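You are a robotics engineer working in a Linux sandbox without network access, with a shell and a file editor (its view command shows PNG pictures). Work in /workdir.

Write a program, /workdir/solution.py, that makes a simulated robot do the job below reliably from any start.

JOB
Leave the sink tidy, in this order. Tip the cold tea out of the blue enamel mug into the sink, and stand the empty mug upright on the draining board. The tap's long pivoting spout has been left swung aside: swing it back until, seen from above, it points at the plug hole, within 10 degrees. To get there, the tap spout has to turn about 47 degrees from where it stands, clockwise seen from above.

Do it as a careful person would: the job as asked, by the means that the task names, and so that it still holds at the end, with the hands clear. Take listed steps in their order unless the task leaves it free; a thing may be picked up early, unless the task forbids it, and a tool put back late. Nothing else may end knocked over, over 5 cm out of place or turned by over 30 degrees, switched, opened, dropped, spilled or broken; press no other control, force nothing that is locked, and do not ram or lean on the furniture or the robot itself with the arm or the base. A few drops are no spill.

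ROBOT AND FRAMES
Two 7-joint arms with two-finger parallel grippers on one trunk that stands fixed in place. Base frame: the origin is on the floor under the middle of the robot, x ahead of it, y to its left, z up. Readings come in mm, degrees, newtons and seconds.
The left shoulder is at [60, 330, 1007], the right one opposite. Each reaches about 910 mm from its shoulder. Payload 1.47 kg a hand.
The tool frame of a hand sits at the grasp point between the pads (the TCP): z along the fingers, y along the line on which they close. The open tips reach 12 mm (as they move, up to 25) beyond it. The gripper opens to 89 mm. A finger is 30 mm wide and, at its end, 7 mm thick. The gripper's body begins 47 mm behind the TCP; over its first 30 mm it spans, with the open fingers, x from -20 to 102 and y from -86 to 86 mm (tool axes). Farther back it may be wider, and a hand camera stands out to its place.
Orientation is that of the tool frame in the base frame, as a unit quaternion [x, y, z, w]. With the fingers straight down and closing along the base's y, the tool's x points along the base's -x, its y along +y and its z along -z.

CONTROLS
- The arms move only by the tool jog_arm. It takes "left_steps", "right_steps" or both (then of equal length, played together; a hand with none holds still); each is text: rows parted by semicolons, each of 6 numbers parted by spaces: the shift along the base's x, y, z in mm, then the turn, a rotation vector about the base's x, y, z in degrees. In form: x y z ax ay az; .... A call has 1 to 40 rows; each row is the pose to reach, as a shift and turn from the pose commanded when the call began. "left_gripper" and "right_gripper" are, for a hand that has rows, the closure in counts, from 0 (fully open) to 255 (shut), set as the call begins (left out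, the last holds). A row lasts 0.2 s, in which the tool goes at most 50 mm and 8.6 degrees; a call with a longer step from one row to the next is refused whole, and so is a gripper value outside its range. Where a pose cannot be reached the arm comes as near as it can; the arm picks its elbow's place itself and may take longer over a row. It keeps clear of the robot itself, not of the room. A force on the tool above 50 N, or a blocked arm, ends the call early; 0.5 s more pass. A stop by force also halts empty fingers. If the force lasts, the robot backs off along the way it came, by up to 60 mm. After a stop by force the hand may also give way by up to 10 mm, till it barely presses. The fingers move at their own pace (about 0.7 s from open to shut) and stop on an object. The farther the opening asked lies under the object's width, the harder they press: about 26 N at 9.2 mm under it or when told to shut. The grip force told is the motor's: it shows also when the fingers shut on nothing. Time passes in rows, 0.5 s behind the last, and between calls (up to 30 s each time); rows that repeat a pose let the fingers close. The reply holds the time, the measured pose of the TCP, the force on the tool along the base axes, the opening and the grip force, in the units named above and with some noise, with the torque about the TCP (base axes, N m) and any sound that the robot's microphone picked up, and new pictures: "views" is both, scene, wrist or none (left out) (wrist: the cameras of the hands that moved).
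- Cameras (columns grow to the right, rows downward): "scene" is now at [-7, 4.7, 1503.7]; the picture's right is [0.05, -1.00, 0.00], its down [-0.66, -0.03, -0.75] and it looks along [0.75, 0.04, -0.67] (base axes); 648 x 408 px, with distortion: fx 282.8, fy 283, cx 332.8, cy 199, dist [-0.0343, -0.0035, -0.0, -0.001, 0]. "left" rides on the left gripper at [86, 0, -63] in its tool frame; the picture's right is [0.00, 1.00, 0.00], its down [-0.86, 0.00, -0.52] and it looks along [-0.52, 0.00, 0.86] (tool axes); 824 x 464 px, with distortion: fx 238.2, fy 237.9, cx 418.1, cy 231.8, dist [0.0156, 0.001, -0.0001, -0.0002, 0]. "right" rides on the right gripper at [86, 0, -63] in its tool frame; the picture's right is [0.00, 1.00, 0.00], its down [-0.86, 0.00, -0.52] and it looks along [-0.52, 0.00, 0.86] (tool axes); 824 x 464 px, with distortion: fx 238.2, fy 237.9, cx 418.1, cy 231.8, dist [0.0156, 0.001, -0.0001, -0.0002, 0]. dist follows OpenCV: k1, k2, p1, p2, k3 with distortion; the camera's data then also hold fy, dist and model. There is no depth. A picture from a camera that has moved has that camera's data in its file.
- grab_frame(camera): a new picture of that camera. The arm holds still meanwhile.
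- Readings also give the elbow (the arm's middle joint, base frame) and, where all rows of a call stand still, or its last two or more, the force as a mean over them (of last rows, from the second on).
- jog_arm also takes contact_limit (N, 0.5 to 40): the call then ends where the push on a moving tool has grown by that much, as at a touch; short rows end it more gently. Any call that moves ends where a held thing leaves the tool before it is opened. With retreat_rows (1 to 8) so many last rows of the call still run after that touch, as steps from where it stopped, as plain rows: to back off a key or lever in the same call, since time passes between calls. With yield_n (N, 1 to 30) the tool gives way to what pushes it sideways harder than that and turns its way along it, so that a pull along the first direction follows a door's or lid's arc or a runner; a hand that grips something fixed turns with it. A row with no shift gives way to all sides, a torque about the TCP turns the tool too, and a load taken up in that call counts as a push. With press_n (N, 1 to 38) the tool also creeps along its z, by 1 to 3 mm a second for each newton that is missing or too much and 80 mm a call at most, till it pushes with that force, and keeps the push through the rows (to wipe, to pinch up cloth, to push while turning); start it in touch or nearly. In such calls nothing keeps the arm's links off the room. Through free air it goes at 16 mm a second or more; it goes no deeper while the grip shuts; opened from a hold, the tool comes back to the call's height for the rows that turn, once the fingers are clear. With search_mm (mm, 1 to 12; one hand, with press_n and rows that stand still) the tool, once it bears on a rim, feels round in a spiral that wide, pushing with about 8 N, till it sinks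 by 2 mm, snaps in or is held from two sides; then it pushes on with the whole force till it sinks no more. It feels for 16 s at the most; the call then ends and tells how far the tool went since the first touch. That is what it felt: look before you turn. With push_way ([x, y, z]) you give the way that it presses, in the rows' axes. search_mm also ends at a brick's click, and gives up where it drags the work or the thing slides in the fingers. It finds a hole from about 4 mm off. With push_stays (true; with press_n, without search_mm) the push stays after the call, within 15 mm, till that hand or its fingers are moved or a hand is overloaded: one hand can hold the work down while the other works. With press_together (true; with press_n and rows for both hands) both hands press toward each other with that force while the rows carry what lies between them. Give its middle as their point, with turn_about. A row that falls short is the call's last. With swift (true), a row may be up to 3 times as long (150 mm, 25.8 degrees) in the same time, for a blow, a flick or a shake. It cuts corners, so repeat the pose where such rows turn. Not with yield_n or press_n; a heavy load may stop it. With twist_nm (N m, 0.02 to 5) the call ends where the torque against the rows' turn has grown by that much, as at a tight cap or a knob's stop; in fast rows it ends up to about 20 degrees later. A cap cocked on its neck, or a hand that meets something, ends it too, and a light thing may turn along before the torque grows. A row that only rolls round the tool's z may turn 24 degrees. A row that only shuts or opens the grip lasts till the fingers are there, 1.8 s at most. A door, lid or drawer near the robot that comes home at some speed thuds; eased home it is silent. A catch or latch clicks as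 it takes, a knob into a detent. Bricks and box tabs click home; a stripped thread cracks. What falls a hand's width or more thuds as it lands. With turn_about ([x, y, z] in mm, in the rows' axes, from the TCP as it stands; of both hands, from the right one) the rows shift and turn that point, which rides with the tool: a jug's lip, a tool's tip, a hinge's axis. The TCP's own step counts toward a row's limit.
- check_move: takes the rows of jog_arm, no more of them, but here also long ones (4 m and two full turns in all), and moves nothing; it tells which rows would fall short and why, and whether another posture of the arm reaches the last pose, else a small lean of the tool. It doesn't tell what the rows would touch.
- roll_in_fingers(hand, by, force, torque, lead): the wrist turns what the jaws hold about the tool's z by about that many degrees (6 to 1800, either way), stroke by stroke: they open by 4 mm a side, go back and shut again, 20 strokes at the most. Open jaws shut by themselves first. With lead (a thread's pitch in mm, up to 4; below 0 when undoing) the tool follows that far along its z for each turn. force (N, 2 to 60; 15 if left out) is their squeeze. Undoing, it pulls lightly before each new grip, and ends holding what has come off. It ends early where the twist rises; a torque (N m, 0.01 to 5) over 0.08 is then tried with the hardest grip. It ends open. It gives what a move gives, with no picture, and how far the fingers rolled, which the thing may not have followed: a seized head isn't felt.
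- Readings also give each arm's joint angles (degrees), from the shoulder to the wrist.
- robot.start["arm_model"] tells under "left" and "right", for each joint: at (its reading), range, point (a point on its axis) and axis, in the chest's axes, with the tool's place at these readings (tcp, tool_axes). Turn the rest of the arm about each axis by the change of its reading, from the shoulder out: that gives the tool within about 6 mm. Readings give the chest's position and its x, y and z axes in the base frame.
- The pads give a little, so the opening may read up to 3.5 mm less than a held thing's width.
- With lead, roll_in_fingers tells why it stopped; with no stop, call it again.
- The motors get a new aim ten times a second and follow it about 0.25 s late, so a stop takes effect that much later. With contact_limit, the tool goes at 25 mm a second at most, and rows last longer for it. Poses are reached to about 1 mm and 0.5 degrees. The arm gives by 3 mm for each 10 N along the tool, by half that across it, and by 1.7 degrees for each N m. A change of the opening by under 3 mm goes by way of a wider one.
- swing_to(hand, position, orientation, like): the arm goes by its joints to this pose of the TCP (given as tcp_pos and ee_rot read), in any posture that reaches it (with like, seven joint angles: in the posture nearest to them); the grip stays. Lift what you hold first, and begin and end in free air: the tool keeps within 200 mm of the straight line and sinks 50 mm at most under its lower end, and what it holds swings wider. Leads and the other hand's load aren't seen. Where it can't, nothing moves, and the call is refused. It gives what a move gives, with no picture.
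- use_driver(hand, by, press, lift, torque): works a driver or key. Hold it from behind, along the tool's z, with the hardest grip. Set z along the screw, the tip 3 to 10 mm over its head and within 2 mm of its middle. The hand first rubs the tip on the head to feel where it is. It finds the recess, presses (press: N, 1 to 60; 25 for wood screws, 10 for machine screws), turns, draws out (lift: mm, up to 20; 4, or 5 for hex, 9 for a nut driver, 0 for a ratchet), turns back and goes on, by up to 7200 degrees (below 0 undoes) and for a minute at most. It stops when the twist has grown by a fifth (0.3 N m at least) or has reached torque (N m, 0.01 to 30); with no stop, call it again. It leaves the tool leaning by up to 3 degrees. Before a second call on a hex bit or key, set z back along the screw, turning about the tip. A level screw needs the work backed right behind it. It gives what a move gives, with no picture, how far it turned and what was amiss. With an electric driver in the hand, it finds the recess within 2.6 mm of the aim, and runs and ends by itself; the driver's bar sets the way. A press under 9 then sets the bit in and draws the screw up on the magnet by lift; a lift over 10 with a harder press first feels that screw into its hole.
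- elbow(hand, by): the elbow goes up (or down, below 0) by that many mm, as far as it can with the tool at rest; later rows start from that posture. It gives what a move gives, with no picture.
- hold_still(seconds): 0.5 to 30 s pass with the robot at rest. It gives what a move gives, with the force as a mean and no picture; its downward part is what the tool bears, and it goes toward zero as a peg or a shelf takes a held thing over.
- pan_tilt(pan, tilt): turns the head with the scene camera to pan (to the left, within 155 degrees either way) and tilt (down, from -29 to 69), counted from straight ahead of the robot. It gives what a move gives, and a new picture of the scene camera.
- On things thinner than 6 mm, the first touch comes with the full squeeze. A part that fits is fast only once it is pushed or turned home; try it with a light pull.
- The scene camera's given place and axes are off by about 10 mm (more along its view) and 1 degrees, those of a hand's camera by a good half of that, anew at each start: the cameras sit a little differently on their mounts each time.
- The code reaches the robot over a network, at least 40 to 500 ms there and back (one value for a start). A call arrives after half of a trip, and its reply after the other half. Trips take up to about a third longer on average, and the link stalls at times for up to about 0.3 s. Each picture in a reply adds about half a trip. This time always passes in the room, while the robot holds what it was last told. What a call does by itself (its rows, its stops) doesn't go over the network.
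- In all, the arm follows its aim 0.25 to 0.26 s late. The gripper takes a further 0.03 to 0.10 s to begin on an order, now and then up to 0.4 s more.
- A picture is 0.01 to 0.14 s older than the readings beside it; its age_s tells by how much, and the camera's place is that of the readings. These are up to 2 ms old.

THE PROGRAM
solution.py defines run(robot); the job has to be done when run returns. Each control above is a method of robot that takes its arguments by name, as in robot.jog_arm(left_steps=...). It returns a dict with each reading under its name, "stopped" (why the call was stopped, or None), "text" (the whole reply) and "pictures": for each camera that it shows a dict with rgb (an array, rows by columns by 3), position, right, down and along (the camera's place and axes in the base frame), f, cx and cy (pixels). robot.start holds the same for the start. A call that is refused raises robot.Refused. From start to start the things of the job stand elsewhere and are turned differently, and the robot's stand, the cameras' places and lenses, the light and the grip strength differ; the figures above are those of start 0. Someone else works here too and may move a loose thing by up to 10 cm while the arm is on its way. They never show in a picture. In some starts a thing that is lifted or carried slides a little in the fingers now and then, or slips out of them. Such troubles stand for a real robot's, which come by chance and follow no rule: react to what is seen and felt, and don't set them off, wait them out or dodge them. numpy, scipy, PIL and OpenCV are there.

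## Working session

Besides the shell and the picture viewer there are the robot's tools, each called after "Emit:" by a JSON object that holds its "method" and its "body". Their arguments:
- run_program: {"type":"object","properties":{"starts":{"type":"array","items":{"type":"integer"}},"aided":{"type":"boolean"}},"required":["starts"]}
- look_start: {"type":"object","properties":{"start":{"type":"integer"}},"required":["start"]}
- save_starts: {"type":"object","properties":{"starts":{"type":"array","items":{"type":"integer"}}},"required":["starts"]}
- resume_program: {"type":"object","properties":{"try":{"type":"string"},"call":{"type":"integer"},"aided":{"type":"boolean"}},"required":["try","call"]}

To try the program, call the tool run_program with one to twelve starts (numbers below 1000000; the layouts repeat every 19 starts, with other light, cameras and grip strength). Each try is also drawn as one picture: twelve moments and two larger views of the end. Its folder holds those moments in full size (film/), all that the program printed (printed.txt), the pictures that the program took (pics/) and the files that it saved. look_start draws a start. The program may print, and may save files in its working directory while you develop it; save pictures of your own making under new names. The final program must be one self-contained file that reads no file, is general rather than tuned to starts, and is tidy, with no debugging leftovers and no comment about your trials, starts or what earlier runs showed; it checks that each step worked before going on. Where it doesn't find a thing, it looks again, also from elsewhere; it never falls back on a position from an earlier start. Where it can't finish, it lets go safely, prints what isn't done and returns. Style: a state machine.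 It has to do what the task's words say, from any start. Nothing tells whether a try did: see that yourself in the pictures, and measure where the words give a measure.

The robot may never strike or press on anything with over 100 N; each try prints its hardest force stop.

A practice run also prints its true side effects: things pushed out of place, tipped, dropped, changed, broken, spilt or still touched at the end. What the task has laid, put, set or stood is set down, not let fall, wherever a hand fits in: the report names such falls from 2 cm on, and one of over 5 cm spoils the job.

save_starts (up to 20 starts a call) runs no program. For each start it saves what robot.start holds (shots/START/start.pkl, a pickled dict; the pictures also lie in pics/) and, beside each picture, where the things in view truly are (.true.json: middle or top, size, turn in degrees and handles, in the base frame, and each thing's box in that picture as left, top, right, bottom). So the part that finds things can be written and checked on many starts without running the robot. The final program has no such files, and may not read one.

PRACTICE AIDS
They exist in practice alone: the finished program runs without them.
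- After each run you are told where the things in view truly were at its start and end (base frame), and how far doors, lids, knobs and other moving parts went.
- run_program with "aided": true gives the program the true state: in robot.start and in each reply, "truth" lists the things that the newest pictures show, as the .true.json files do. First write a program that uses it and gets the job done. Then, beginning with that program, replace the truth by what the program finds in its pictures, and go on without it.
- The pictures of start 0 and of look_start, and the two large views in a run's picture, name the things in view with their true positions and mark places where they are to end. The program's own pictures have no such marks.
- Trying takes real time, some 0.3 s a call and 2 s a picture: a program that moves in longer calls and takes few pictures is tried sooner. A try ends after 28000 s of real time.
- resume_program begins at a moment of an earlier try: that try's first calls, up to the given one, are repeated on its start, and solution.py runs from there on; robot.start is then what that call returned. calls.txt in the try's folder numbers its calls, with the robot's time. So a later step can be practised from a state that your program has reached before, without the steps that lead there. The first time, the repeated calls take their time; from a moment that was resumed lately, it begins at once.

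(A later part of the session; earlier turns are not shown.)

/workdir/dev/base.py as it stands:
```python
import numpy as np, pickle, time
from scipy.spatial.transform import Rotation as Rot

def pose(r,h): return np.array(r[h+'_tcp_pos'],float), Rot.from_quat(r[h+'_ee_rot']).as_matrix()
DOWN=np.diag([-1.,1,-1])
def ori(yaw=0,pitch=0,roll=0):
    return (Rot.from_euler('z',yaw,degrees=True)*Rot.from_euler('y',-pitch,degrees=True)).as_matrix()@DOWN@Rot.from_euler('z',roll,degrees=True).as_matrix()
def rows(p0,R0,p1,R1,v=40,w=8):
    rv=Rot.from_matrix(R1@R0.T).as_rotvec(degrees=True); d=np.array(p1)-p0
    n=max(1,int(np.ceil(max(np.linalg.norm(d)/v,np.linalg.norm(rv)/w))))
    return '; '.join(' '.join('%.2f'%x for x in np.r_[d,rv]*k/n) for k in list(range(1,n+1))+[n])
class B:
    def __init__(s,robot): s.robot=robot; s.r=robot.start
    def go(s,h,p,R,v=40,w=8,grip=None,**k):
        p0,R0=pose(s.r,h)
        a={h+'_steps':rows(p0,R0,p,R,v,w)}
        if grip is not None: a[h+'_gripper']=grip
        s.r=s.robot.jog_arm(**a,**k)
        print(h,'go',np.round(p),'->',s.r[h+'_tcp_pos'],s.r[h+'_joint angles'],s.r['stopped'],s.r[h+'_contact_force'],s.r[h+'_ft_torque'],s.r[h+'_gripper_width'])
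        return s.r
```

View /tmp/a.png

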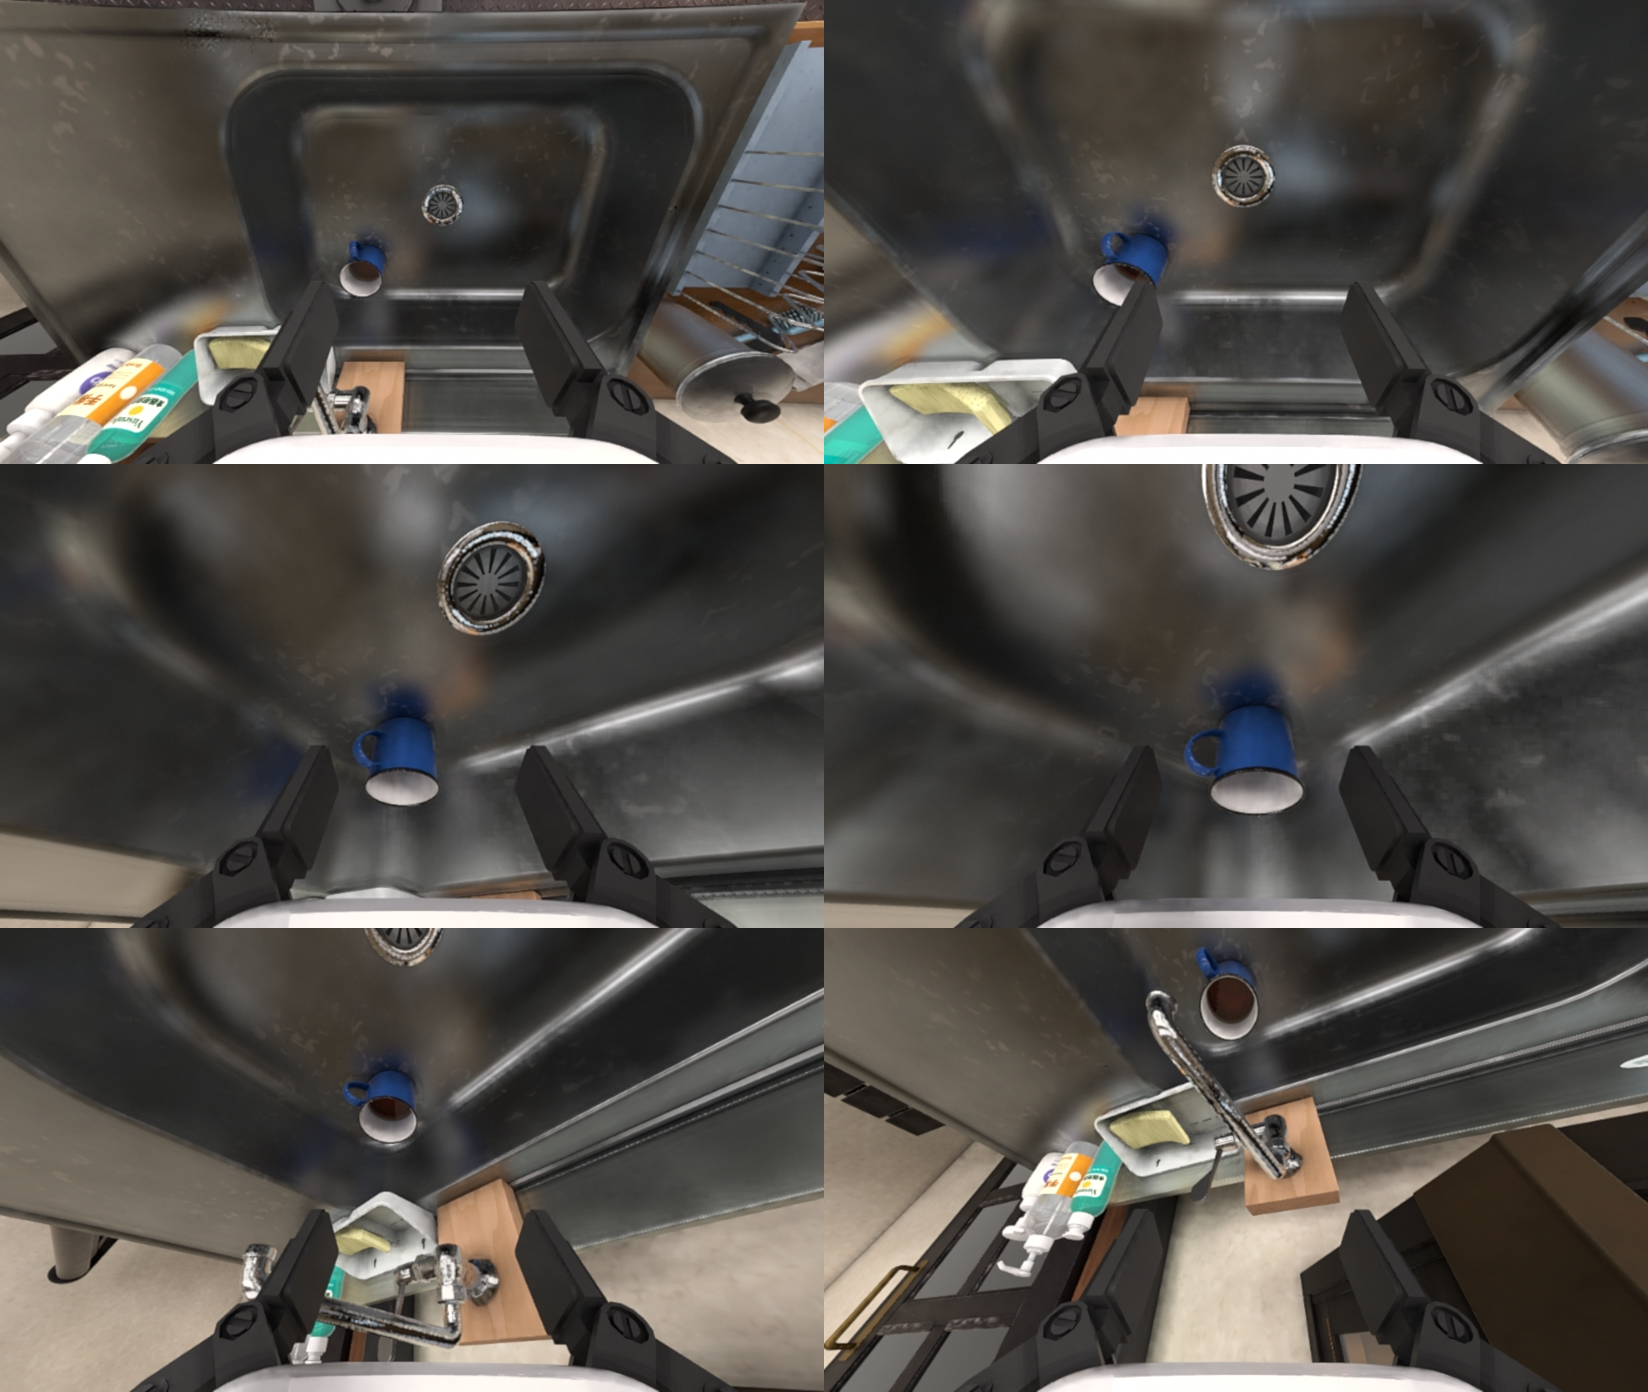

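```bash
cd /workdir; cat > dev/cam.py <<'EOF'
import numpy as np, cv2, json
from PIL import Image
def load(path):
    d=json.load(open(path+'.json')); d={k:(np.array(v,float) if isinstance(v,list) else v) for k,v in d.items()}
    d['rgb']=np.array(Image.open(path+'.png').convert('RGB')); return d
def proj(p,X):
    X=np.asarray(X,float); R=np.array([p['right'],p['down'],p['along']]); c=(X-p['position'])@R.T
    z=np.maximum(c[...,2],1e-3); x=c[...,0]/z; y=c[...,1]/z; k1,k2,p1,p2,k3=p['dist']; r2=np.minimum(x*x+y*y,5)
    s=1+k1*r2+k2*r2*r2+k3*r2**3
    return np.stack([p['f']*(x*s+2*p1*x*y+p2*(r2+2*x*x))+p['cx'],p['fy']*(y*s+p1*(r2+2*y*y)+2*p2*x*y)+p['cy']],-1)
def ray(p,uv):
    K=np.array([[p['f'],0,p['cx']],[0,p['fy'],p['cy']],[0,0,1]])
    n=cv2.undistortPoints(np.array(uv,float).reshape(-1,1,2),K,np.array(p['dist'],float)).reshape(-1,2)
    d=np.c_[n,np.ones(len(n))]@np.array([p['right'],p['down'],p['along']]); return d/np.linalg.norm(d,axis=1,keepdims=True)
def onz(p,uv,z):
    d=ray(p,uv); return p['position']+d*((z-p['position'][2])/d[:,2])[:,None]
def tri(obs):
    A=np.zeros((3,3));b=np.zeros(3)
    for p,uv in obs:
        d=ray(p,uv)[0]; M=np.eye(3)-np.outer(d,d); A+=M; b+=M@p['position']
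    X=np.linalg.solve(A,b); return X,[np.round(proj(p,X)-uv,1) for p,uv in obs]
def ortho(p,z,x0,x1,y0,y1,res=1,grid=50,gain=1):
    xs=np.arange(x1,x0,-res); ys=np.arange(y1,y0,-res); Y,X=np.meshgrid(ys,xs)
    uv=proj(p,np.stack([X,Y,np.full(X.shape,z)],-1)).astype(np.float32)
    im=cv2.remap(p['rgb'],uv[...,0],uv[...,1],cv2.INTER_CUBIC)
    im=(255*(im/255.)**(1/gain)).astype(np.uint8)
    if grid:
        o=im.copy()
        for x in range(int(np.ceil(x0/grid))*grid,x1,grid):
            r=int((x1-x)/res); cv2.line(o,(0,r),(o.shape[1],r),(255,255,0),1); cv2.putText(im,str(x),(0,r-2),0,.35,(0,255,0))
        for y in range(int(np.ceil(y0/grid))*grid,y1,grid):
            c=int((y1-y)/res); cv2.line(o,(c,0),(c,o.shape[0]),(255,255,0),1); cv2.putText(im,str(y),(c+1,10),0,.35,(0,255,0))
        im=cv2.addWeighted(im,.75,o,.25,0)
    return im
def sheet(ims,n,path):
    h=max(i.shape[0] for i in ims); w=max(i.shape[1] for i in ims)
    W=np.zeros((h*((len(ims)+n-1)//n),w*n,3),np.uint8)
    for k,i in enumerate(ims): W[k//n*h:k//n*h+i.shape[0],k%n*w:k%n*w+i.shape[1]]=i
    Image.fromarray(W).save(path)
EOF
cd dev; python3 -c "
from cam import *
P=lambda n:load('../runs/002_start0/pics/'+n)
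sheet([ortho(P('003_left'),794,330,980,-520,620,gain=1.6),ortho(P('000_right'),794,330,980,-520,620,gain=1.6)],1,'/tmp/a.png')
sheet([ortho(P('003_left'),640,380,900,-130,520,gain=1.6),ortho(P('004_left'),640,380,900,-130,520,gain=1.6),ortho(P('002_scene'),640,380,900,-130,520,gain=1.6),ortho(P('002_scene'),794,380,900,-130,520,gain=1.6)],2,'/tmp/b.png')
"
```

```text
(no output)
```

View /tmp/a.png

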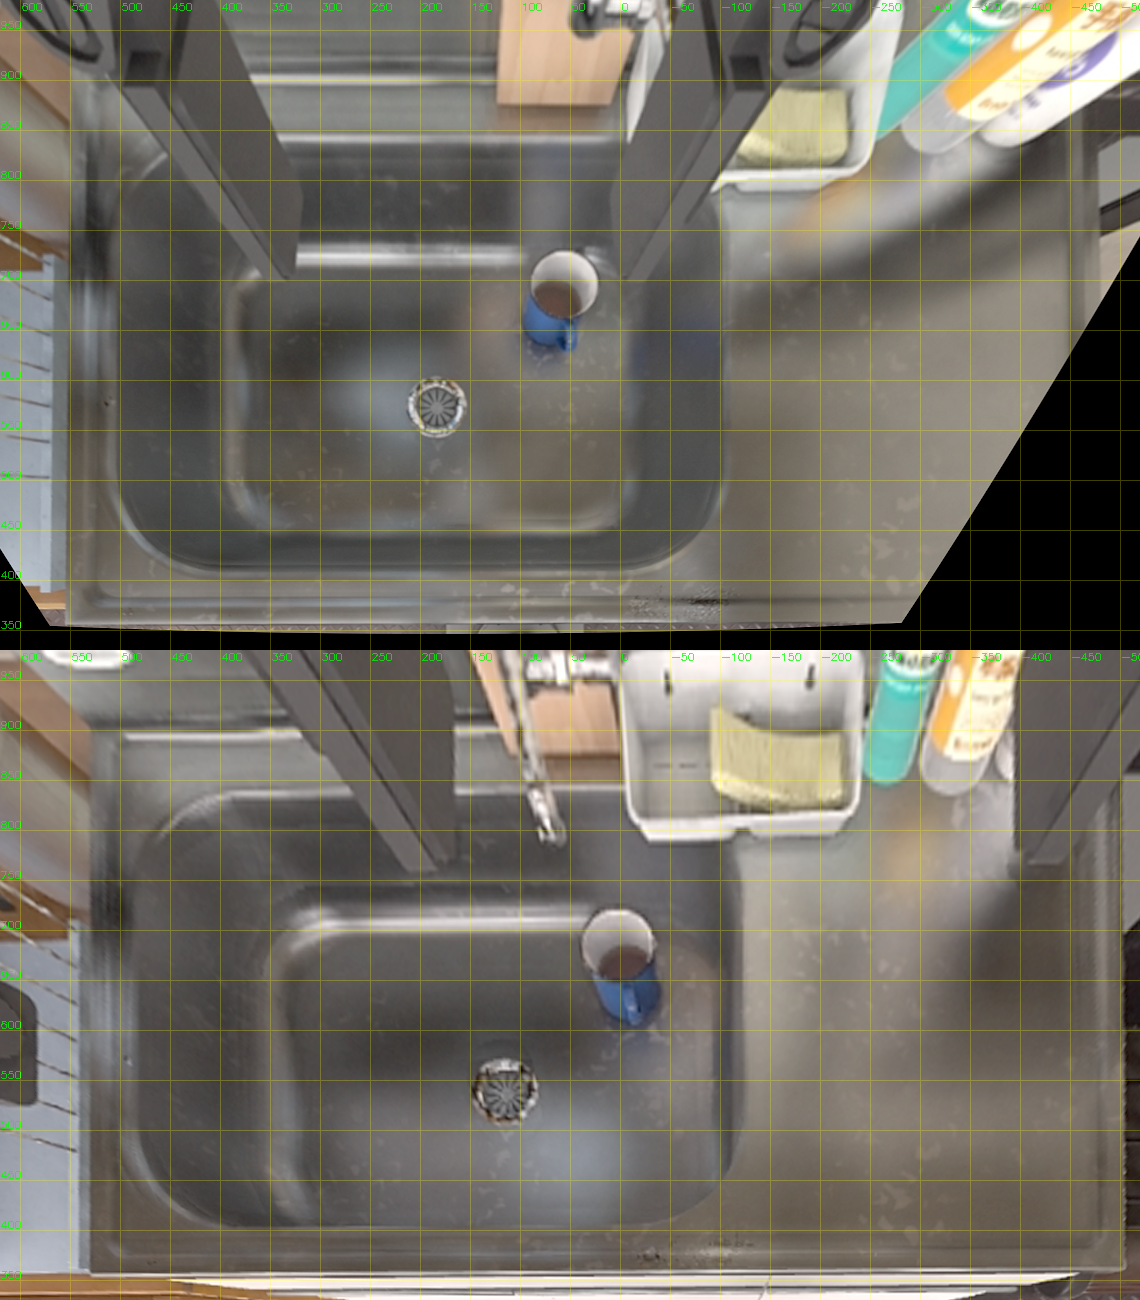

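View /tmp/b.png

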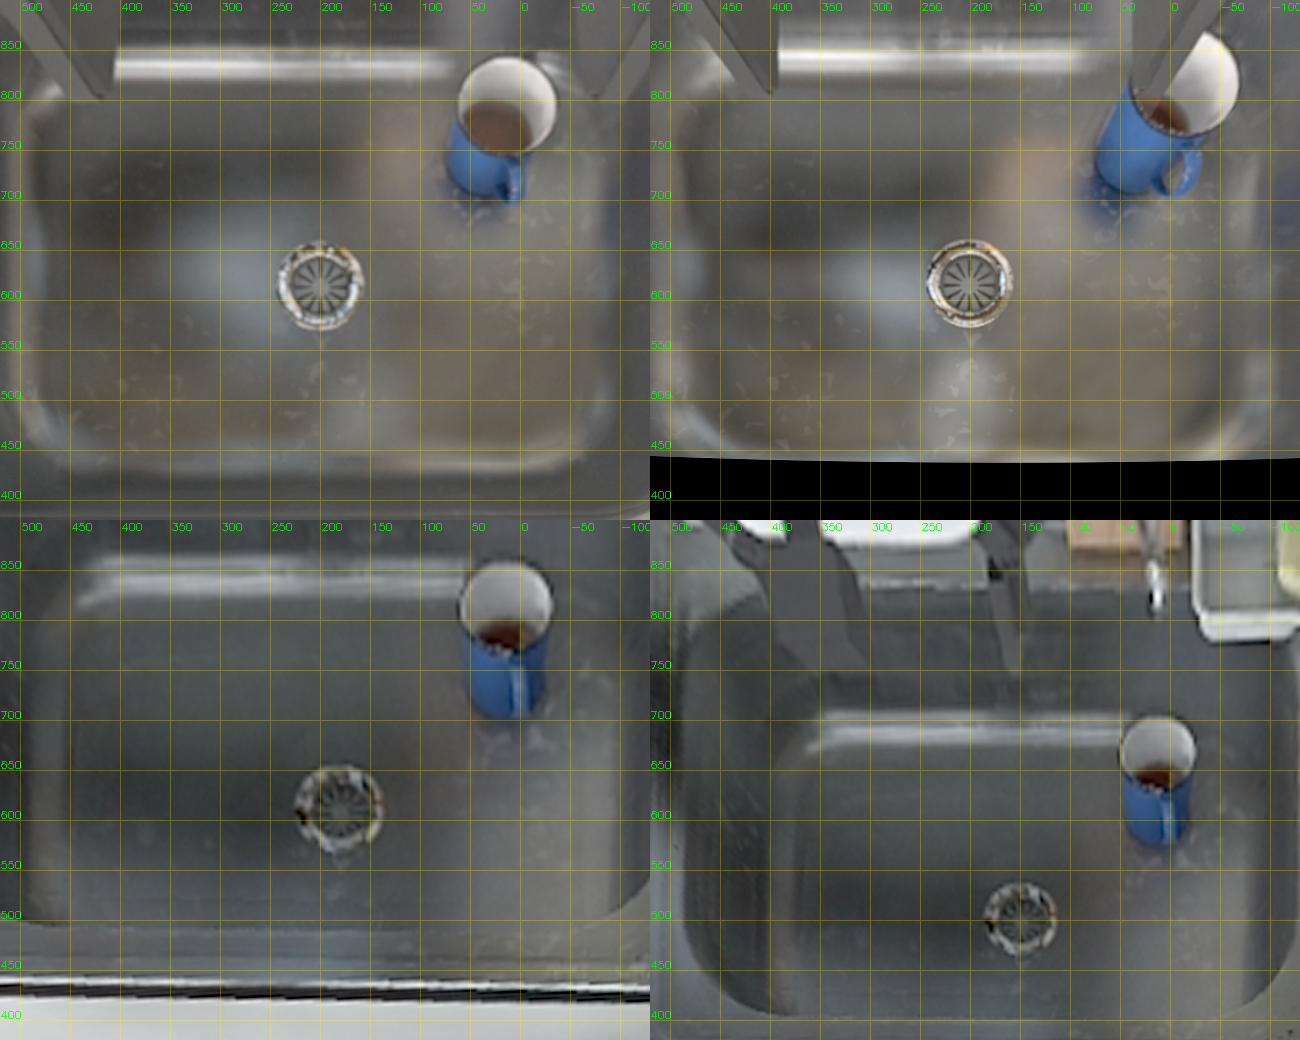

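```bash
cd /workdir; cat dev/base.py > solution.py; cat >> solution.py <<'EOF'
def run(robot):
    b=B(robot); log=[]
    def rec(tag,h,p,R):
        log.append((tag,h,np.array(p,float),R,{k:v for k,v in b.r.items() if k not in('pictures','text')}))
    def path(h,p,R,n):
        p0,R0=pose(b.r,h); rv=Rot.from_matrix(R@R0.T).as_rotvec()
        for k in range(1,n+1):
            pk=p0+(np.array(p)-p0)*k/n; Rk=Rot.from_rotvec(rv*k/n).as_matrix()@R0
            b.go(h,pk,Rk); rec('jog',h,pk,Rk)
    def swing(h,p,R,like):
        b.r=robot.swing_to(hand=h,position=list(p),orientation=Rot.from_matrix(R).as_quat().tolist(),like=like); rec('swing',h,p,R)
        print('swing',b.r['t'],b.r[h+'_joint angles'],b.r['stopped'])
    rec('start','left',*pose(b.r,'left'))
    swing('right',[330,-480,1150],ori(-10,10,180),[-10,-20,0,90,0,100,0])
    swing('left',[480,250,1120],ori(0,30,180),[10,-20,0,90,0,80,0])
    b.r=robot.grab_frame(camera='left') and b.r
    path('left',[620,200,1000],ori(-10,30,180),3)
    b.go('left',[620,200,1000],ori(-10,30,180),views='wrist')
    path('left',[620,250,780],ori(-10,30,180),4)
    path('left',[620,250,780],ori(-50,30,180),3)
    path('left',[620,250,780],ori(20,20,180),4)
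    path('left',[600,200,930],ori(-10,30,180),3)
    path('left',[600,200,930],ori(-10,95,180+120),8)
    b.go('left',[600,200,930],ori(-10,95,180+120),views='both')
    path('left',[600,200,930],ori(-10,30,180),1)
    path('left',[560,-250,930],ori(-50,30,180),6)
    b.go('left',[560,-250,930],ori(-50,30,180),views='both')
    path('left',[640,30,1080],ori(0,45,180),4)
    b.go('left',[640,30,1080],ori(0,45,180),views='both')
    path('left',[700,45,1060],ori(10,45,180),1)
    b.go('left',[700,45,1060],ori(10,45,180),views='both')
    path('left',[650,200,1060],ori(-35,45,180),2)
    b.go('left',[650,200,1060],ori(-35,45,180),views='both')
    path('left',[380,450,1150],ori(10,20,180),3)
    b.r=robot.hold_still(seconds=3); print(b.r['text']); rec('hold','left',*pose(b.r,'left'))
    path('right',[550,-100,1050],ori(20,30,180),3)
    path('right',[620,60,800],ori(35,30,180),4)
    b.go('right',[620,60,800],ori(35,30,180),views='both')
    path('right',[560,150,930],ori(35,30,180),3)
    path('right',[560,150,930],ori(35,95,180-120),8)
    b.go('right',[560,150,930],ori(35,95,180-120),views='both')
    path('right',[560,150,930],ori(35,30,180),1)
    path('right',[575,-305,880],ori(0,30,180),4)
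    b.go('right',[575,-305,880],ori(0,30,180),views='both')
    for g in (60,120,160,200,255):
        b.go('right',[575,-305,880],ori(0,30,180),grip=g); b.go('right',[575,-305,880],ori(0,30,180),views='wrist')
    pickle.dump(log,open('log.pkl','wb'))
EOF
```

```text
(no output)
```

Emit:
{"method": "run_program", "body": {"starts": [0], "aided": true}}

```text
start 0: the program ran to its end; ended at 139 s after 88 calls; force stops 0; side effects: none; picture: runs/003_start0/film.png
truly, at the start (base frame, mm): enamel mug middle [737.0, 24.0, 680.0], turned -168.0 degrees; steel sink middle [647.0, 25.0, 762.0], turned -90.0 degrees; draining board top [575.0, -305.0, 794.0], turned -90.0 degrees; tap spout middle [745.0, 42.0, 961.0], turned to 40.0 degrees (shut 0.0, open 40.0)
truly, at the end (base frame, mm): enamel mug middle [737.0, 24.0, 680.0], turned -168.0 degrees; steel sink middle [647.0, 25.0, 762.0], turned -90.0 degrees; draining board top [575.0, -305.0, 794.0], turned -90.0 degrees; tap spout middle [745.0, 42.0, 961.0], turned to 40.0 degrees (shut 0.0, open 40.0); sink drawer middle [520.0, -321.0, 680.0], slid to 0.0 (shut 0.0, open 330.0); hand gel bottle middle [869.0, -330.0, 896.0], turned -90.0 degrees; dish soap bottle middle [871.0, -263.0, 876.0], turned -102.0 degrees; dish soap cap middle [871.0, -263.0, 964.0], turned -102.0 degrees; yellow sponge middle [845.0, -152.0, 817.0]; foam soap bottle middle [876.0, -408.0, 854.0], turned -90.0 degrees; hand gel pump middle [864.0, -329.0, 1019.0], slid to -0.0 (shut 0.0, open 12.0); foam soap pump middle [875.0, -406.0, 947.0], slid to -0.0 (shut 0.0, open 14.0); sponge tray middle [851.0, -118.0, 825.0], turned -88.0 degrees; tap lever middle [828.0, -11.0, 928.0], turned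 to -0.0 degrees (shut 0.0, open 80.0)
truly, parts that move: tap spout turns from 0 (shut) to 40 (open) degrees: 40 at the start, 40 to 40 on the way, 40 at the end; tap lever turns from 0 (shut) to 80 (open) degrees: -0 at the start, -0 to -0 on the way, -0 at the end; sink drawer slides from 0 (shut) to 330 (open) mm: 0 at the start, 0 to 0 on the way, 0 at the end; hand gel pump slides from 0 (shut) to 12 (open) mm: -0 at the start, -0 to -0 on the way, -0 at the end; foam soap pump slides from 0 (shut) to 14 (open) mm: -0 at the start, -0 to -0 on the way, -0 at the end
 16.8, -45.0, -14.9] None [0.6, 0.0, -0.5] [0.01, 0.02, 0.01] 88.6
right go [560 150 930] -> [559.9, 150.0, 930.5] [103.0, 116.4, -92.0, 116.5, 17.4, -45.4, -16.5] None [0.2, -1.0, 0.1] [0.01, 0.01, -0.01] 88.6
right go [560. 150. 930.] -> [560.1, 149.7, 930.4] [74.0, 32.2, -34.0, 97.2, 23.2, 27.1, -4.6] None [0.2, -0.4, -0.2] [-0.02, 0.05, 0.01] 88.6
right go [564.  36. 918.] -> [563.7, 35.8, 915.5] [76.1, 21.6, -40.2, 116.5, 19.8, 18.2, -2.1] None [-0.1, -0.3, 0.3] [-0.02, -0.02, 0.0] 88.6
right go [568. -78. 905.] -> [565.7, -77.2, 906.5] [77.7, 12.7, -49.6, 130.5, 13.3, 11.8, 1.3] None [-0.1, 0.9, -0.2] [-0.05, -0.02, 0.0] 88.6
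right go [ 571. -191.  893.] -> [570.8, -190.9, 893.0] [76.3, 8.0, -59.0, 138.6, 11.6, 7.9, -0.7] None [0.4, 0.2, 0.7] [0.03, -0.01, 0.02] 88.6
right go [ 575. -305.  880.] -> [577.1, -304.5, 879.0] [58.7, 7.2, -52.7, 141.2, 19.5, 5.1, -11.5] None [0.2, -0.1, 1.1] [0.0, -0.02, -0.03] 88.6
right go [ 575 -305  880] -> [575.2, -305.1, 880.8] [58.4, 6.3, -52.5, 141.9, 19.7, 4.5, -11.9] None [0.1, -0.5, -0.5] [0.04, 0.01, 0.01] 88.6
right go [ 575 -305  880] -> [574.5, -306.1, 879.4] [59.9, 6.7, -54.2, 141.8, 18.0, 4.8, -10.0] None [-0.1, 0.5, -1.0] [0.01, -0.04, -0.02] 68.2
right go [ 575 -305  880] -> [575.3, -305.2, 880.4] [60.5, 6.6, -54.8, 141.8, 17.5, 4.9, -9.4] None [-0.3, -0.2, 0.1] [0.02, -0.02, 0.0] 68.2
right go [ 575 -305  880] -> [575.1, -304.7, 880.0] [58.5, 6.3, -52.6, 141.7, 19.3, 5.0, -11.6] None [1.0, 0.1, 1.0] [-0.02, 0.03, 0.02] 46.8
right go [ 575 -305  880] -> [575.1, -304.8, 880.0] [58.5, 6.4, -52.6, 141.7, 19.3, 5.0, -11.6] None [0.8, 0.3, -0.4] [-0.03, 0.01, 0.04] 46.8
right go [ 575 -305  880] -> [575.0, -305.1, 879.4] [59.2, 6.6, -53.3, 142.0, 18.6, 4.2, -10.5] None [0.1, 0.4, -0.6] [0.05, -0.02, -0.01] 32.7
right go [ 575 -305  880] -> [575.0, -305.1, 880.5] [59.9, 6.4, -54.0, 142.0, 17.9, 4.3, -10.0] None [-0.4, 0.2, -0.1] [0.01, -0.01, -0.02] 32.7
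right go [ 575 -305  880] -> [575.1, -305.2, 880.5] [60.3, 6.5, -54.6, 141.7, 17.3, 5.2, -9.5] None [1.0, 0.7, 0.6] [0.01, -0.01, 0.0] 19.0
right go [ 575 -305  880] -> [574.8, -304.3, 879.8] [59.2, 6.5, -53.4, 141.7, 18.3, 5.1, -10.8] None [-0.1, -0.5, 0.9] [0.01, -0.01, 0.0] 19.0
right go [ 575 -305  880] -> [575.1, -305.7, 880.7] [58.5, 6.2, -52.7, 141.8, 19.1, 4.7, -11.2] None [-0.2, 0.7, -0.5] [-0.04, 0.04, 0.03] 0.3
right go [ 575 -305  880] -> [575.1, -304.6, 879.5] [58.2, 6.5, -52.2, 141.8, 19.6, 4.5, -11.5] None [-0.5, 0.3, 0.5] [0.0, 0.0, -0.01] 0.3
```

```bash
cd /workdir/runs/003_start0; cut -c1-130 printed.txt | head -90; ls pics | grep png | tr '\n' ' '; ls
```

```text
swing 3.7 [17.2, -46.4, -26.8, 121.5, -20.2, 91.0, 4.0] None
swing 8.1 [48.2, -36.1, -25.7, 130.8, -31.4, 57.1, 34.7] None
left go [ 527.  234. 1080.] -> [526.4, 233.4, 1080.5] [50.8, -26.1, -32.0, 130.1, -29.8, 45.9, 30.7] None [0.1, -0.1, 0.3] [-0.02,
left go [ 573.  217. 1040.] -> [573.5, 219.4, 1038.6] [55.3, -13.9, -40.0, 127.4, -22.5, 35.1, 22.4] None [0.0, -0.1, -0.2] [-0.04
left go [ 620.  200. 1000.] -> [621.4, 198.3, 999.6] [60.0, 1.8, -46.8, 122.0, -0.5, 26.8, 3.9] None [-0.1, -0.2, 0.4] [0.0, 0.0, 
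left go [ 620  200 1000] -> [619.6, 199.4, 1000.0] [60.0, 1.3, -46.8, 122.4, -1.2, 26.8, 4.4] None [-0.9, 0.1, 0.1] [0.01, 0.01, -
left go [620. 212. 945.] -> [620.0, 211.2, 946.9] [56.4, 6.9, -44.3, 126.9, 10.3, 18.4, -5.3] None [-0.6, -0.2, -0.3] [-0.03, 0.0,
left go [620. 225. 890.] -> [619.5, 224.5, 888.3] [46.7, 13.6, -33.7, 129.5, 27.2, 10.1, -20.1] None [0.1, 0.3, 0.0] [0.01, -0.02,
left go [620. 237. 835.] -> [619.4, 236.4, 835.5] [34.1, 20.1, -19.4, 128.6, 45.9, 3.6, -37.3] None [1.2, -0.6, -0.3] [0.0, -0.01,
left go [620. 250. 780.] -> [620.5, 250.9, 780.6] [11.7, 27.6, 4.7, 125.4, 59.1, -5.5, -55.3] None [0.8, -1.0, -0.1] [0.02, 0.01, 
left go [620. 251. 780.] -> [620.0, 250.8, 780.6] [-4.9, 27.6, 18.7, 125.4, 56.4, -2.1, -70.7] None [-0.5, -0.7, -0.7] [0.02, 0.03
left go [620. 250. 780.] -> [619.5, 250.5, 779.7] [-10.2, 27.6, 20.5, 123.8, 55.0, 7.0, -84.3] None [0.1, 0.4, 0.4] [0.02, -0.03, 
left go [620. 250. 780.] -> [619.6, 250.4, 780.3] [-13.4, 28.1, 20.2, 121.5, 48.4, 16.1, -91.9] None [-0.2, -0.2, -1.2] [0.01, -0.
left go [620. 250. 780.] -> [620.1, 250.2, 780.6] [-3.4, 26.7, 13.6, 123.8, 48.7, 8.0, -71.8] None [0.2, -0.1, 0.4] [-0.02, 0.05, 
left go [620. 250. 780.] -> [618.9, 249.8, 779.4] [14.2, 26.4, -2.0, 125.3, 43.9, 4.7, -45.0] None [-0.2, -0.6, -0.3] [0.01, -0.07
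left go [620. 250. 780.] -> [620.9, 250.0, 780.6] [37.2, 29.5, -24.9, 124.0, 36.3, 9.1, -14.7] None [0.5, 0.0, -0.4] [0.0, 0.0, 0.
left go [620. 250. 780.] -> [620.5, 249.5, 780.8] [52.2, 35.3, -40.5, 120.9, 32.9, 17.3, 9.9] None [-0.5, 0.5, 1.1] [-0.02, 0.02, 
left go [614. 233. 831.] -> [613.3, 232.6, 830.1] [56.4, 25.8, -43.2, 126.1, 27.5, 14.7, 4.0] None [0.1, -0.7, -0.4] [0.04, -0.04,
left go [607. 216. 880.] -> [605.3, 218.3, 880.7] [62.4, 16.1, -48.7, 130.0, 18.9, 14.2, 0.2] None [0.0, 0.9, -0.4] [0.02, 0.0, -0
left go [600. 200. 930.] -> [599.7, 200.2, 929.5] [67.3, 6.2, -53.1, 131.8, 8.3, 14.8, -1.4] None [-0.2, 0.3, -0.2] [-0.01, 0.01, 
left go [600. 200. 930.] -> [600.7, 198.9, 929.1] [85.6, 10.9, -71.8, 135.2, -12.5, 6.8, 8.1] None [-0.1, -1.0, 0.1] [0.02, -0.01,
left go [600. 200. 930.] -> [599.8, 200.8, 929.1] [95.7, 22.6, -82.7, 138.7, -19.3, -2.1, 9.7] None [-0.4, 0.0, 0.0] [0.04, 0.02, 
left go [600. 200. 930.] -> [600.1, 200.6, 930.4] [98.3, 38.7, -85.8, 142.1, -20.6, -13.5, 8.6] None [-0.4, -0.2, -0.2] [0.01, 0.0
left go [600. 200. 930.] -> [600.3, 200.6, 929.3] [98.2, 56.9, -86.0, 145.0, -17.8, -26.4, 6.5] None [-0.3, 0.4, -1.1] [-0.03, -0.
left go [600. 200. 930.] -> [600.0, 199.1, 929.9] [97.5, 73.9, -85.0, 147.1, -11.5, -37.7, 3.4] None [0.8, -0.2, 0.0] [-0.04, -0.0
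left go [600. 200. 930.] -> [599.1, 199.5, 930.2] [95.7, 90.8, -83.0, 148.2, -2.1, -48.6, -0.6] None [0.4, -0.1, -0.2] [0.01, 0.02
left go [600. 200. 930.] -> [600.5, 200.9, 930.0] [91.9, 103.0, -79.1, 147.1, 12.3, -58.2, -9.9] None [0.2, 0.3, 0.2] [-0.02, -0.0
left go [600. 200. 930.] -> [599.4, 199.3, 929.7] [85.2, 106.1, -75.5, 143.6, 24.6, -69.4, -27.0] None [-0.2, 0.5, -0.4] [0.01, 0.
left go [600 200 930] -> [600.3, 200.1, 929.7] [84.4, 104.6, -75.0, 143.2, 24.8, -70.2, -28.7] None [0.2, 0.2, 0.1] [0.01, 0.03, -
left go [600. 200. 930.] -> [600.1, 200.3, 930.6] [79.2, 8.9, -64.6, 131.3, 17.0, 15.6, -8.3] None [0.1, 0.0, 0.0] [0.0, 0.01, 0.0
left go [593. 125. 930.] -> [593.0, 125.3, 929.5] [78.1, 11.9, -56.3, 127.8, 20.1, 16.6, -9.5] None [-0.4, -0.1, 0.6] [0.01, -0.03
left go [587.  50. 930.] -> [585.8, 51.0, 929.8] [76.4, 15.9, -48.3, 122.1, 23.3, 18.6, -11.0] None [0.1, 0.3, -0.2] [0.01, 0.0, -
left go [580. -25. 930.] -> [581.0, -25.6, 930.3] [75.9, 22.2, -42.8, 113.6, 28.0, 21.6, -14.6] None [-0.8, -0.3, -0.2] [0.01, 0.0
left go [ 573. -100.  930.] -> [574.0, -100.8, 933.0] [72.5, 27.9, -35.8, 103.2, 29.8, 25.9, -16.3] None [0.0, 0.3, -0.5] [0.01, -
left go [ 567. -175.  930.] -> [567.8, -174.9, 929.0] [71.7, 36.4, -32.8, 90.3, 31.7, 30.5, -17.6] None [-0.3, -0.6, 0.2] [-0.05, 
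left go [ 560. -250.  930.] -> [560.6, -250.4, 927.9] [67.8, 45.8, -27.6, 73.2, 30.8, 36.7, -17.5] None [0.2, 0.6, -0.4] [0.01, -0
left go [ 560 -250  930] -> [560.5, -249.7, 931.4] [67.8, 45.6, -27.8, 72.9, 30.7, 37.5, -16.8] None [-0.9, 0.5, -0.1] [-0.03, -0.
left go [ 580. -180.  969.] -> [579.2, -179.6, 969.1] [75.8, 36.5, -38.7, 87.6, 28.3, 31.4, -8.7] None [-0.3, -0.8, -0.3] [-0.03, 
left go [ 600. -110. 1006.] -> [599.2, -107.4, 1006.3] [84.1, 30.1, -50.6, 98.2, 21.9, 26.5, 3.3] None [0.2, 0.1, -0.3] [-0.01, 0.
left go [ 620.  -40. 1043.] -> [622.7, -40.9, 1043.1] [92.5, 29.4, -65.0, 102.5, 17.4, 26.2, 14.2] None [-0.6, -0.3, -0.9] [0.01, 
left go [ 640.   30. 1080.] -> [637.6, 29.4, 1079.1] [100.0, 30.0, -78.8, 106.0, 13.4, 27.4, 23.9] None [-0.5, 0.4, -0.4] [-0.02, 
left go [ 640   30 1080] -> [639.8, 30.1, 1079.3] [99.2, 29.7, -78.2, 105.8, 13.8, 27.0, 23.6] None [0.5, 0.2, -0.3] [-0.01, 0.02,
left go [ 700.   45. 1060.] -> [700.3, 45.4, 1060.7] [81.9, 41.2, -69.7, 91.3, 17.5, 34.2, 30.5] None [-0.4, 0.0, 1.1] [-0.01, 0.0
left go [ 700   45 1060] -> [700.0, 44.6, 1059.7] [81.9, 40.7, -69.2, 91.9, 17.8, 33.3, 30.0] None [-0.4, 0.9, 0.1] [0.0, 0.01, 0.
left go [ 675.  122. 1060.] -> [675.8, 123.1, 1059.2] [75.2, 13.5, -58.1, 113.1, 17.2, 15.7, -4.8] None [-0.9, 0.2, -0.2] [-0.02, 
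left go [ 650.  200. 1060.] -> [650.8, 198.7, 1060.9] [56.1, 0.5, -46.1, 117.8, 44.1, 25.8, -58.9] None [0.6, 0.0, -0.3] [0.04, 0.
left go [ 650  200 1060] -> [649.3, 200.1, 1059.4] [56.0, 0.4, -46.2, 117.9, 43.5, 26.2, -58.4] None [0.1, -0.3, -0.1] [0.01, -0.0
left go [ 560.  283. 1090.] -> [558.4, 283.4, 1089.7] [37.5, -23.6, -32.1, 131.4, -1.1, 33.4, -15.0] None [0.0, 0.0, 0.0] [0.05, -
left go [ 470.  367. 1120.] -> [470.4, 366.9, 1120.1] [21.6, -37.2, -22.9, 132.3, -11.1, 54.8, -0.5] None [0.1, 0.5, 0.3] [-0.01, 
left go [ 380.  450. 1150.] -> [381.0, 449.9, 1148.8] [11.3, -44.8, -20.5, 127.7, -16.4, 75.3, 5.6] None [1.0, 0.2, 0.6] [0.02, 0.
t: 84.7
left_tcp_pos: [381.0, 449.7, 1149.0]
left_ee_rot: [0.981, 0.088, 0.172, -0.017]
left_contact_force: [0.0, -0.3, 0.2]
left_mean force: [-0.04, 0.02, 0.11]
left_ft_torque: [-0.02, 0.0, 0.0]
left_gripper_width: 88.8
left_gripper_force: 0.0
left_joint angles: [11.3, -44.8, -20.5, 127.6, -16.4, 75.4, 5.6]
left_elbow: [-105.6, 382.9, 1250.0]
right_tcp_pos: [329.9, -480.0, 1149.7]
right_ee_rot: [0.992, -0.086, 0.087, 0.008]
right_contact_force: [0.7, -0.4, -0.3]
right_mean force: [0.11, -0.09, -0.08]
right_ft_torque: [0.02, -0.02, -0.02]
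right_gripper_width: 88.6
right_gripper_force: 0.1
right_joint angles: [17.0, -46.4, -26.8, 121.6, -20.1, 90.9, 3.8]
right_elbow: [-105.0, -404.5, 1242.2]
chest position: [0.1, -0.1, 1007.0]
chest axes: [[1.0, 0.0, 0.0], [0.0, 1.0, 0.0], [0.0, 0.0, 1.0]]
head pan, tilt: [2.9, 41.7]
right go [ 403. -353. 1116.] -> [403.8, -353.0, 1116.3] [24.9, -42.6, -19.7, 131.0, -15.1, 73.3, 10.5] None [0.8, 0.2, -0.5] [0.03
right go [ 477. -227. 1083.] -> [476.3, -226.1, 1082.4] [32.2, -28.8, -14.8, 132.2, -11.1, 52.7, 13.2] None [0.5, 0.5, 1.1] [0.02,
right go [ 550. -100. 1050.] -> [550.6, -99.9, 1052.1] [37.5, -8.3, -11.2, 123.3, -8.2, 35.3, 11.5] None [-0.6, 0.7, 0.1] [0.04, 0
right go [568. -60. 989.] -> [568.9, -60.0, 986.6] [38.5, 2.1, -10.3, 123.3, -5.0, 24.7, 8.3] None [0.2, -0.1, 0.4] [-0.01, 0.0, 0
right go [585. -20. 926.] -> [584.3, -20.7, 927.5] [38.0, 13.1, -7.4, 119.9, -0.3, 17.5, 4.2] None [0.0, -0.5, 0.4] [0.02, 0.0, 0.
right go [603.  20. 863.] -> [603.3, 19.2, 863.5] [38.8, 25.9, -5.8, 113.4, 5.2, 11.1, -1.9] None [0.0, -0.5, 0.8] [-0.01, 0.01, -
right go [620.  60. 800.] -> [619.9, 60.9, 801.0] [37.7, 38.8, -2.5, 104.0, 5.2, 7.1, -3.9] None [0.0, -1.4, 0.1] [0.01, -0.01, 0.
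right go [620  60 800] -> [620.2, 59.8, 799.7] [36.7, 38.9, -1.5, 104.3, 5.5, 6.5, -4.4] None [0.5, 0.4, -0.4] [0.0, -0.01, -0.01]
right go [600.  90. 843.] -> [598.9, 90.3, 842.7] [43.4, 34.1, -5.5, 104.0, 4.4, 12.0, 0.6] None [0.1, 0.5, 0.0] [-0.01, -0.02, 0.
right go [580. 120. 887.] -> [579.8, 120.4, 886.8] [49.3, 30.4, -8.8, 101.8, 2.1, 18.2, 6.0] None [0.1, 0.4, -1.0] [-0.03, -0.02, 
right go [560. 150. 930.] -> [560.6, 148.6, 931.0] [53.9, 27.6, -10.8, 98.3, -0.4, 24.8, 10.8] None [0.0, 0.4, 0.0] [-0.02, 0.02, 
right go [561. 149. 931.] -> [559.7, 148.6, 930.6] [64.3, 28.1, -21.5, 101.7, -16.7, 19.3, 16.4] None [-0.6, 0.6, 0.6] [0.0, 0.0, 
right go [560. 149. 931.] -> [561.1, 150.0, 929.7] [75.7, 30.9, -34.9, 104.3, -33.0, 12.8, 22.9] None [0.0, -0.7, 0.3] [0.04, 0.03
right go [560. 149. 931.] -> [560.6, 148.5, 930.4] [89.3, 37.3, -52.0, 106.1, -47.8, 6.3, 31.7] None [0.4, 0.3, 0.4] [0.04, -0.03,
right go [560. 149. 930.] -> [559.2, 149.5, 929.9] [103.4, 55.8, -73.8, 108.0, -54.0, -6.6, 41.1] None [0.1, 0.5, -0.5] [-0.03, 0.
right go [560. 149. 930.] -> [560.0, 149.3, 931.0] [108.5, 82.3, -90.5, 110.7, -46.1, -23.2, 43.8] None [-0.2, 0.2, 0.1] [0.0, 0.0
right go [560. 150. 930.] -> [561.1, 150.0, 930.0] [108.0, 104.4, -99.6, 114.2, -31.5, -33.4, 38.5] None [-0.3, 0.0, 0.5] [0.0, 0.
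right go [560. 150. 930.] -> [560.2, 149.1, 930.6] [106.2, 117.5, -101.1, 117.8, -10.6, -38.7, 20.9] None [-0.3, -0.6, -0.2] [0.0,
000_left.png 000_right.png 000_scene.png 004_left.png 008_left.png 037_left.png 037_scene.png 047_left.png 047_scene.png 053_left.png 053_scene.png 055_left.png 055_scene.png 058_left.png 058_scene.png 073_right.png 073_scene.png 087_right.png 087_scene.png 094_right.png 094_scene.png 096_right.png 098_right.png 100_right.png 103_right.png 105_right.png calls.txt
film
film.png
log.pkl
pics
printed.txt
solution.py
```

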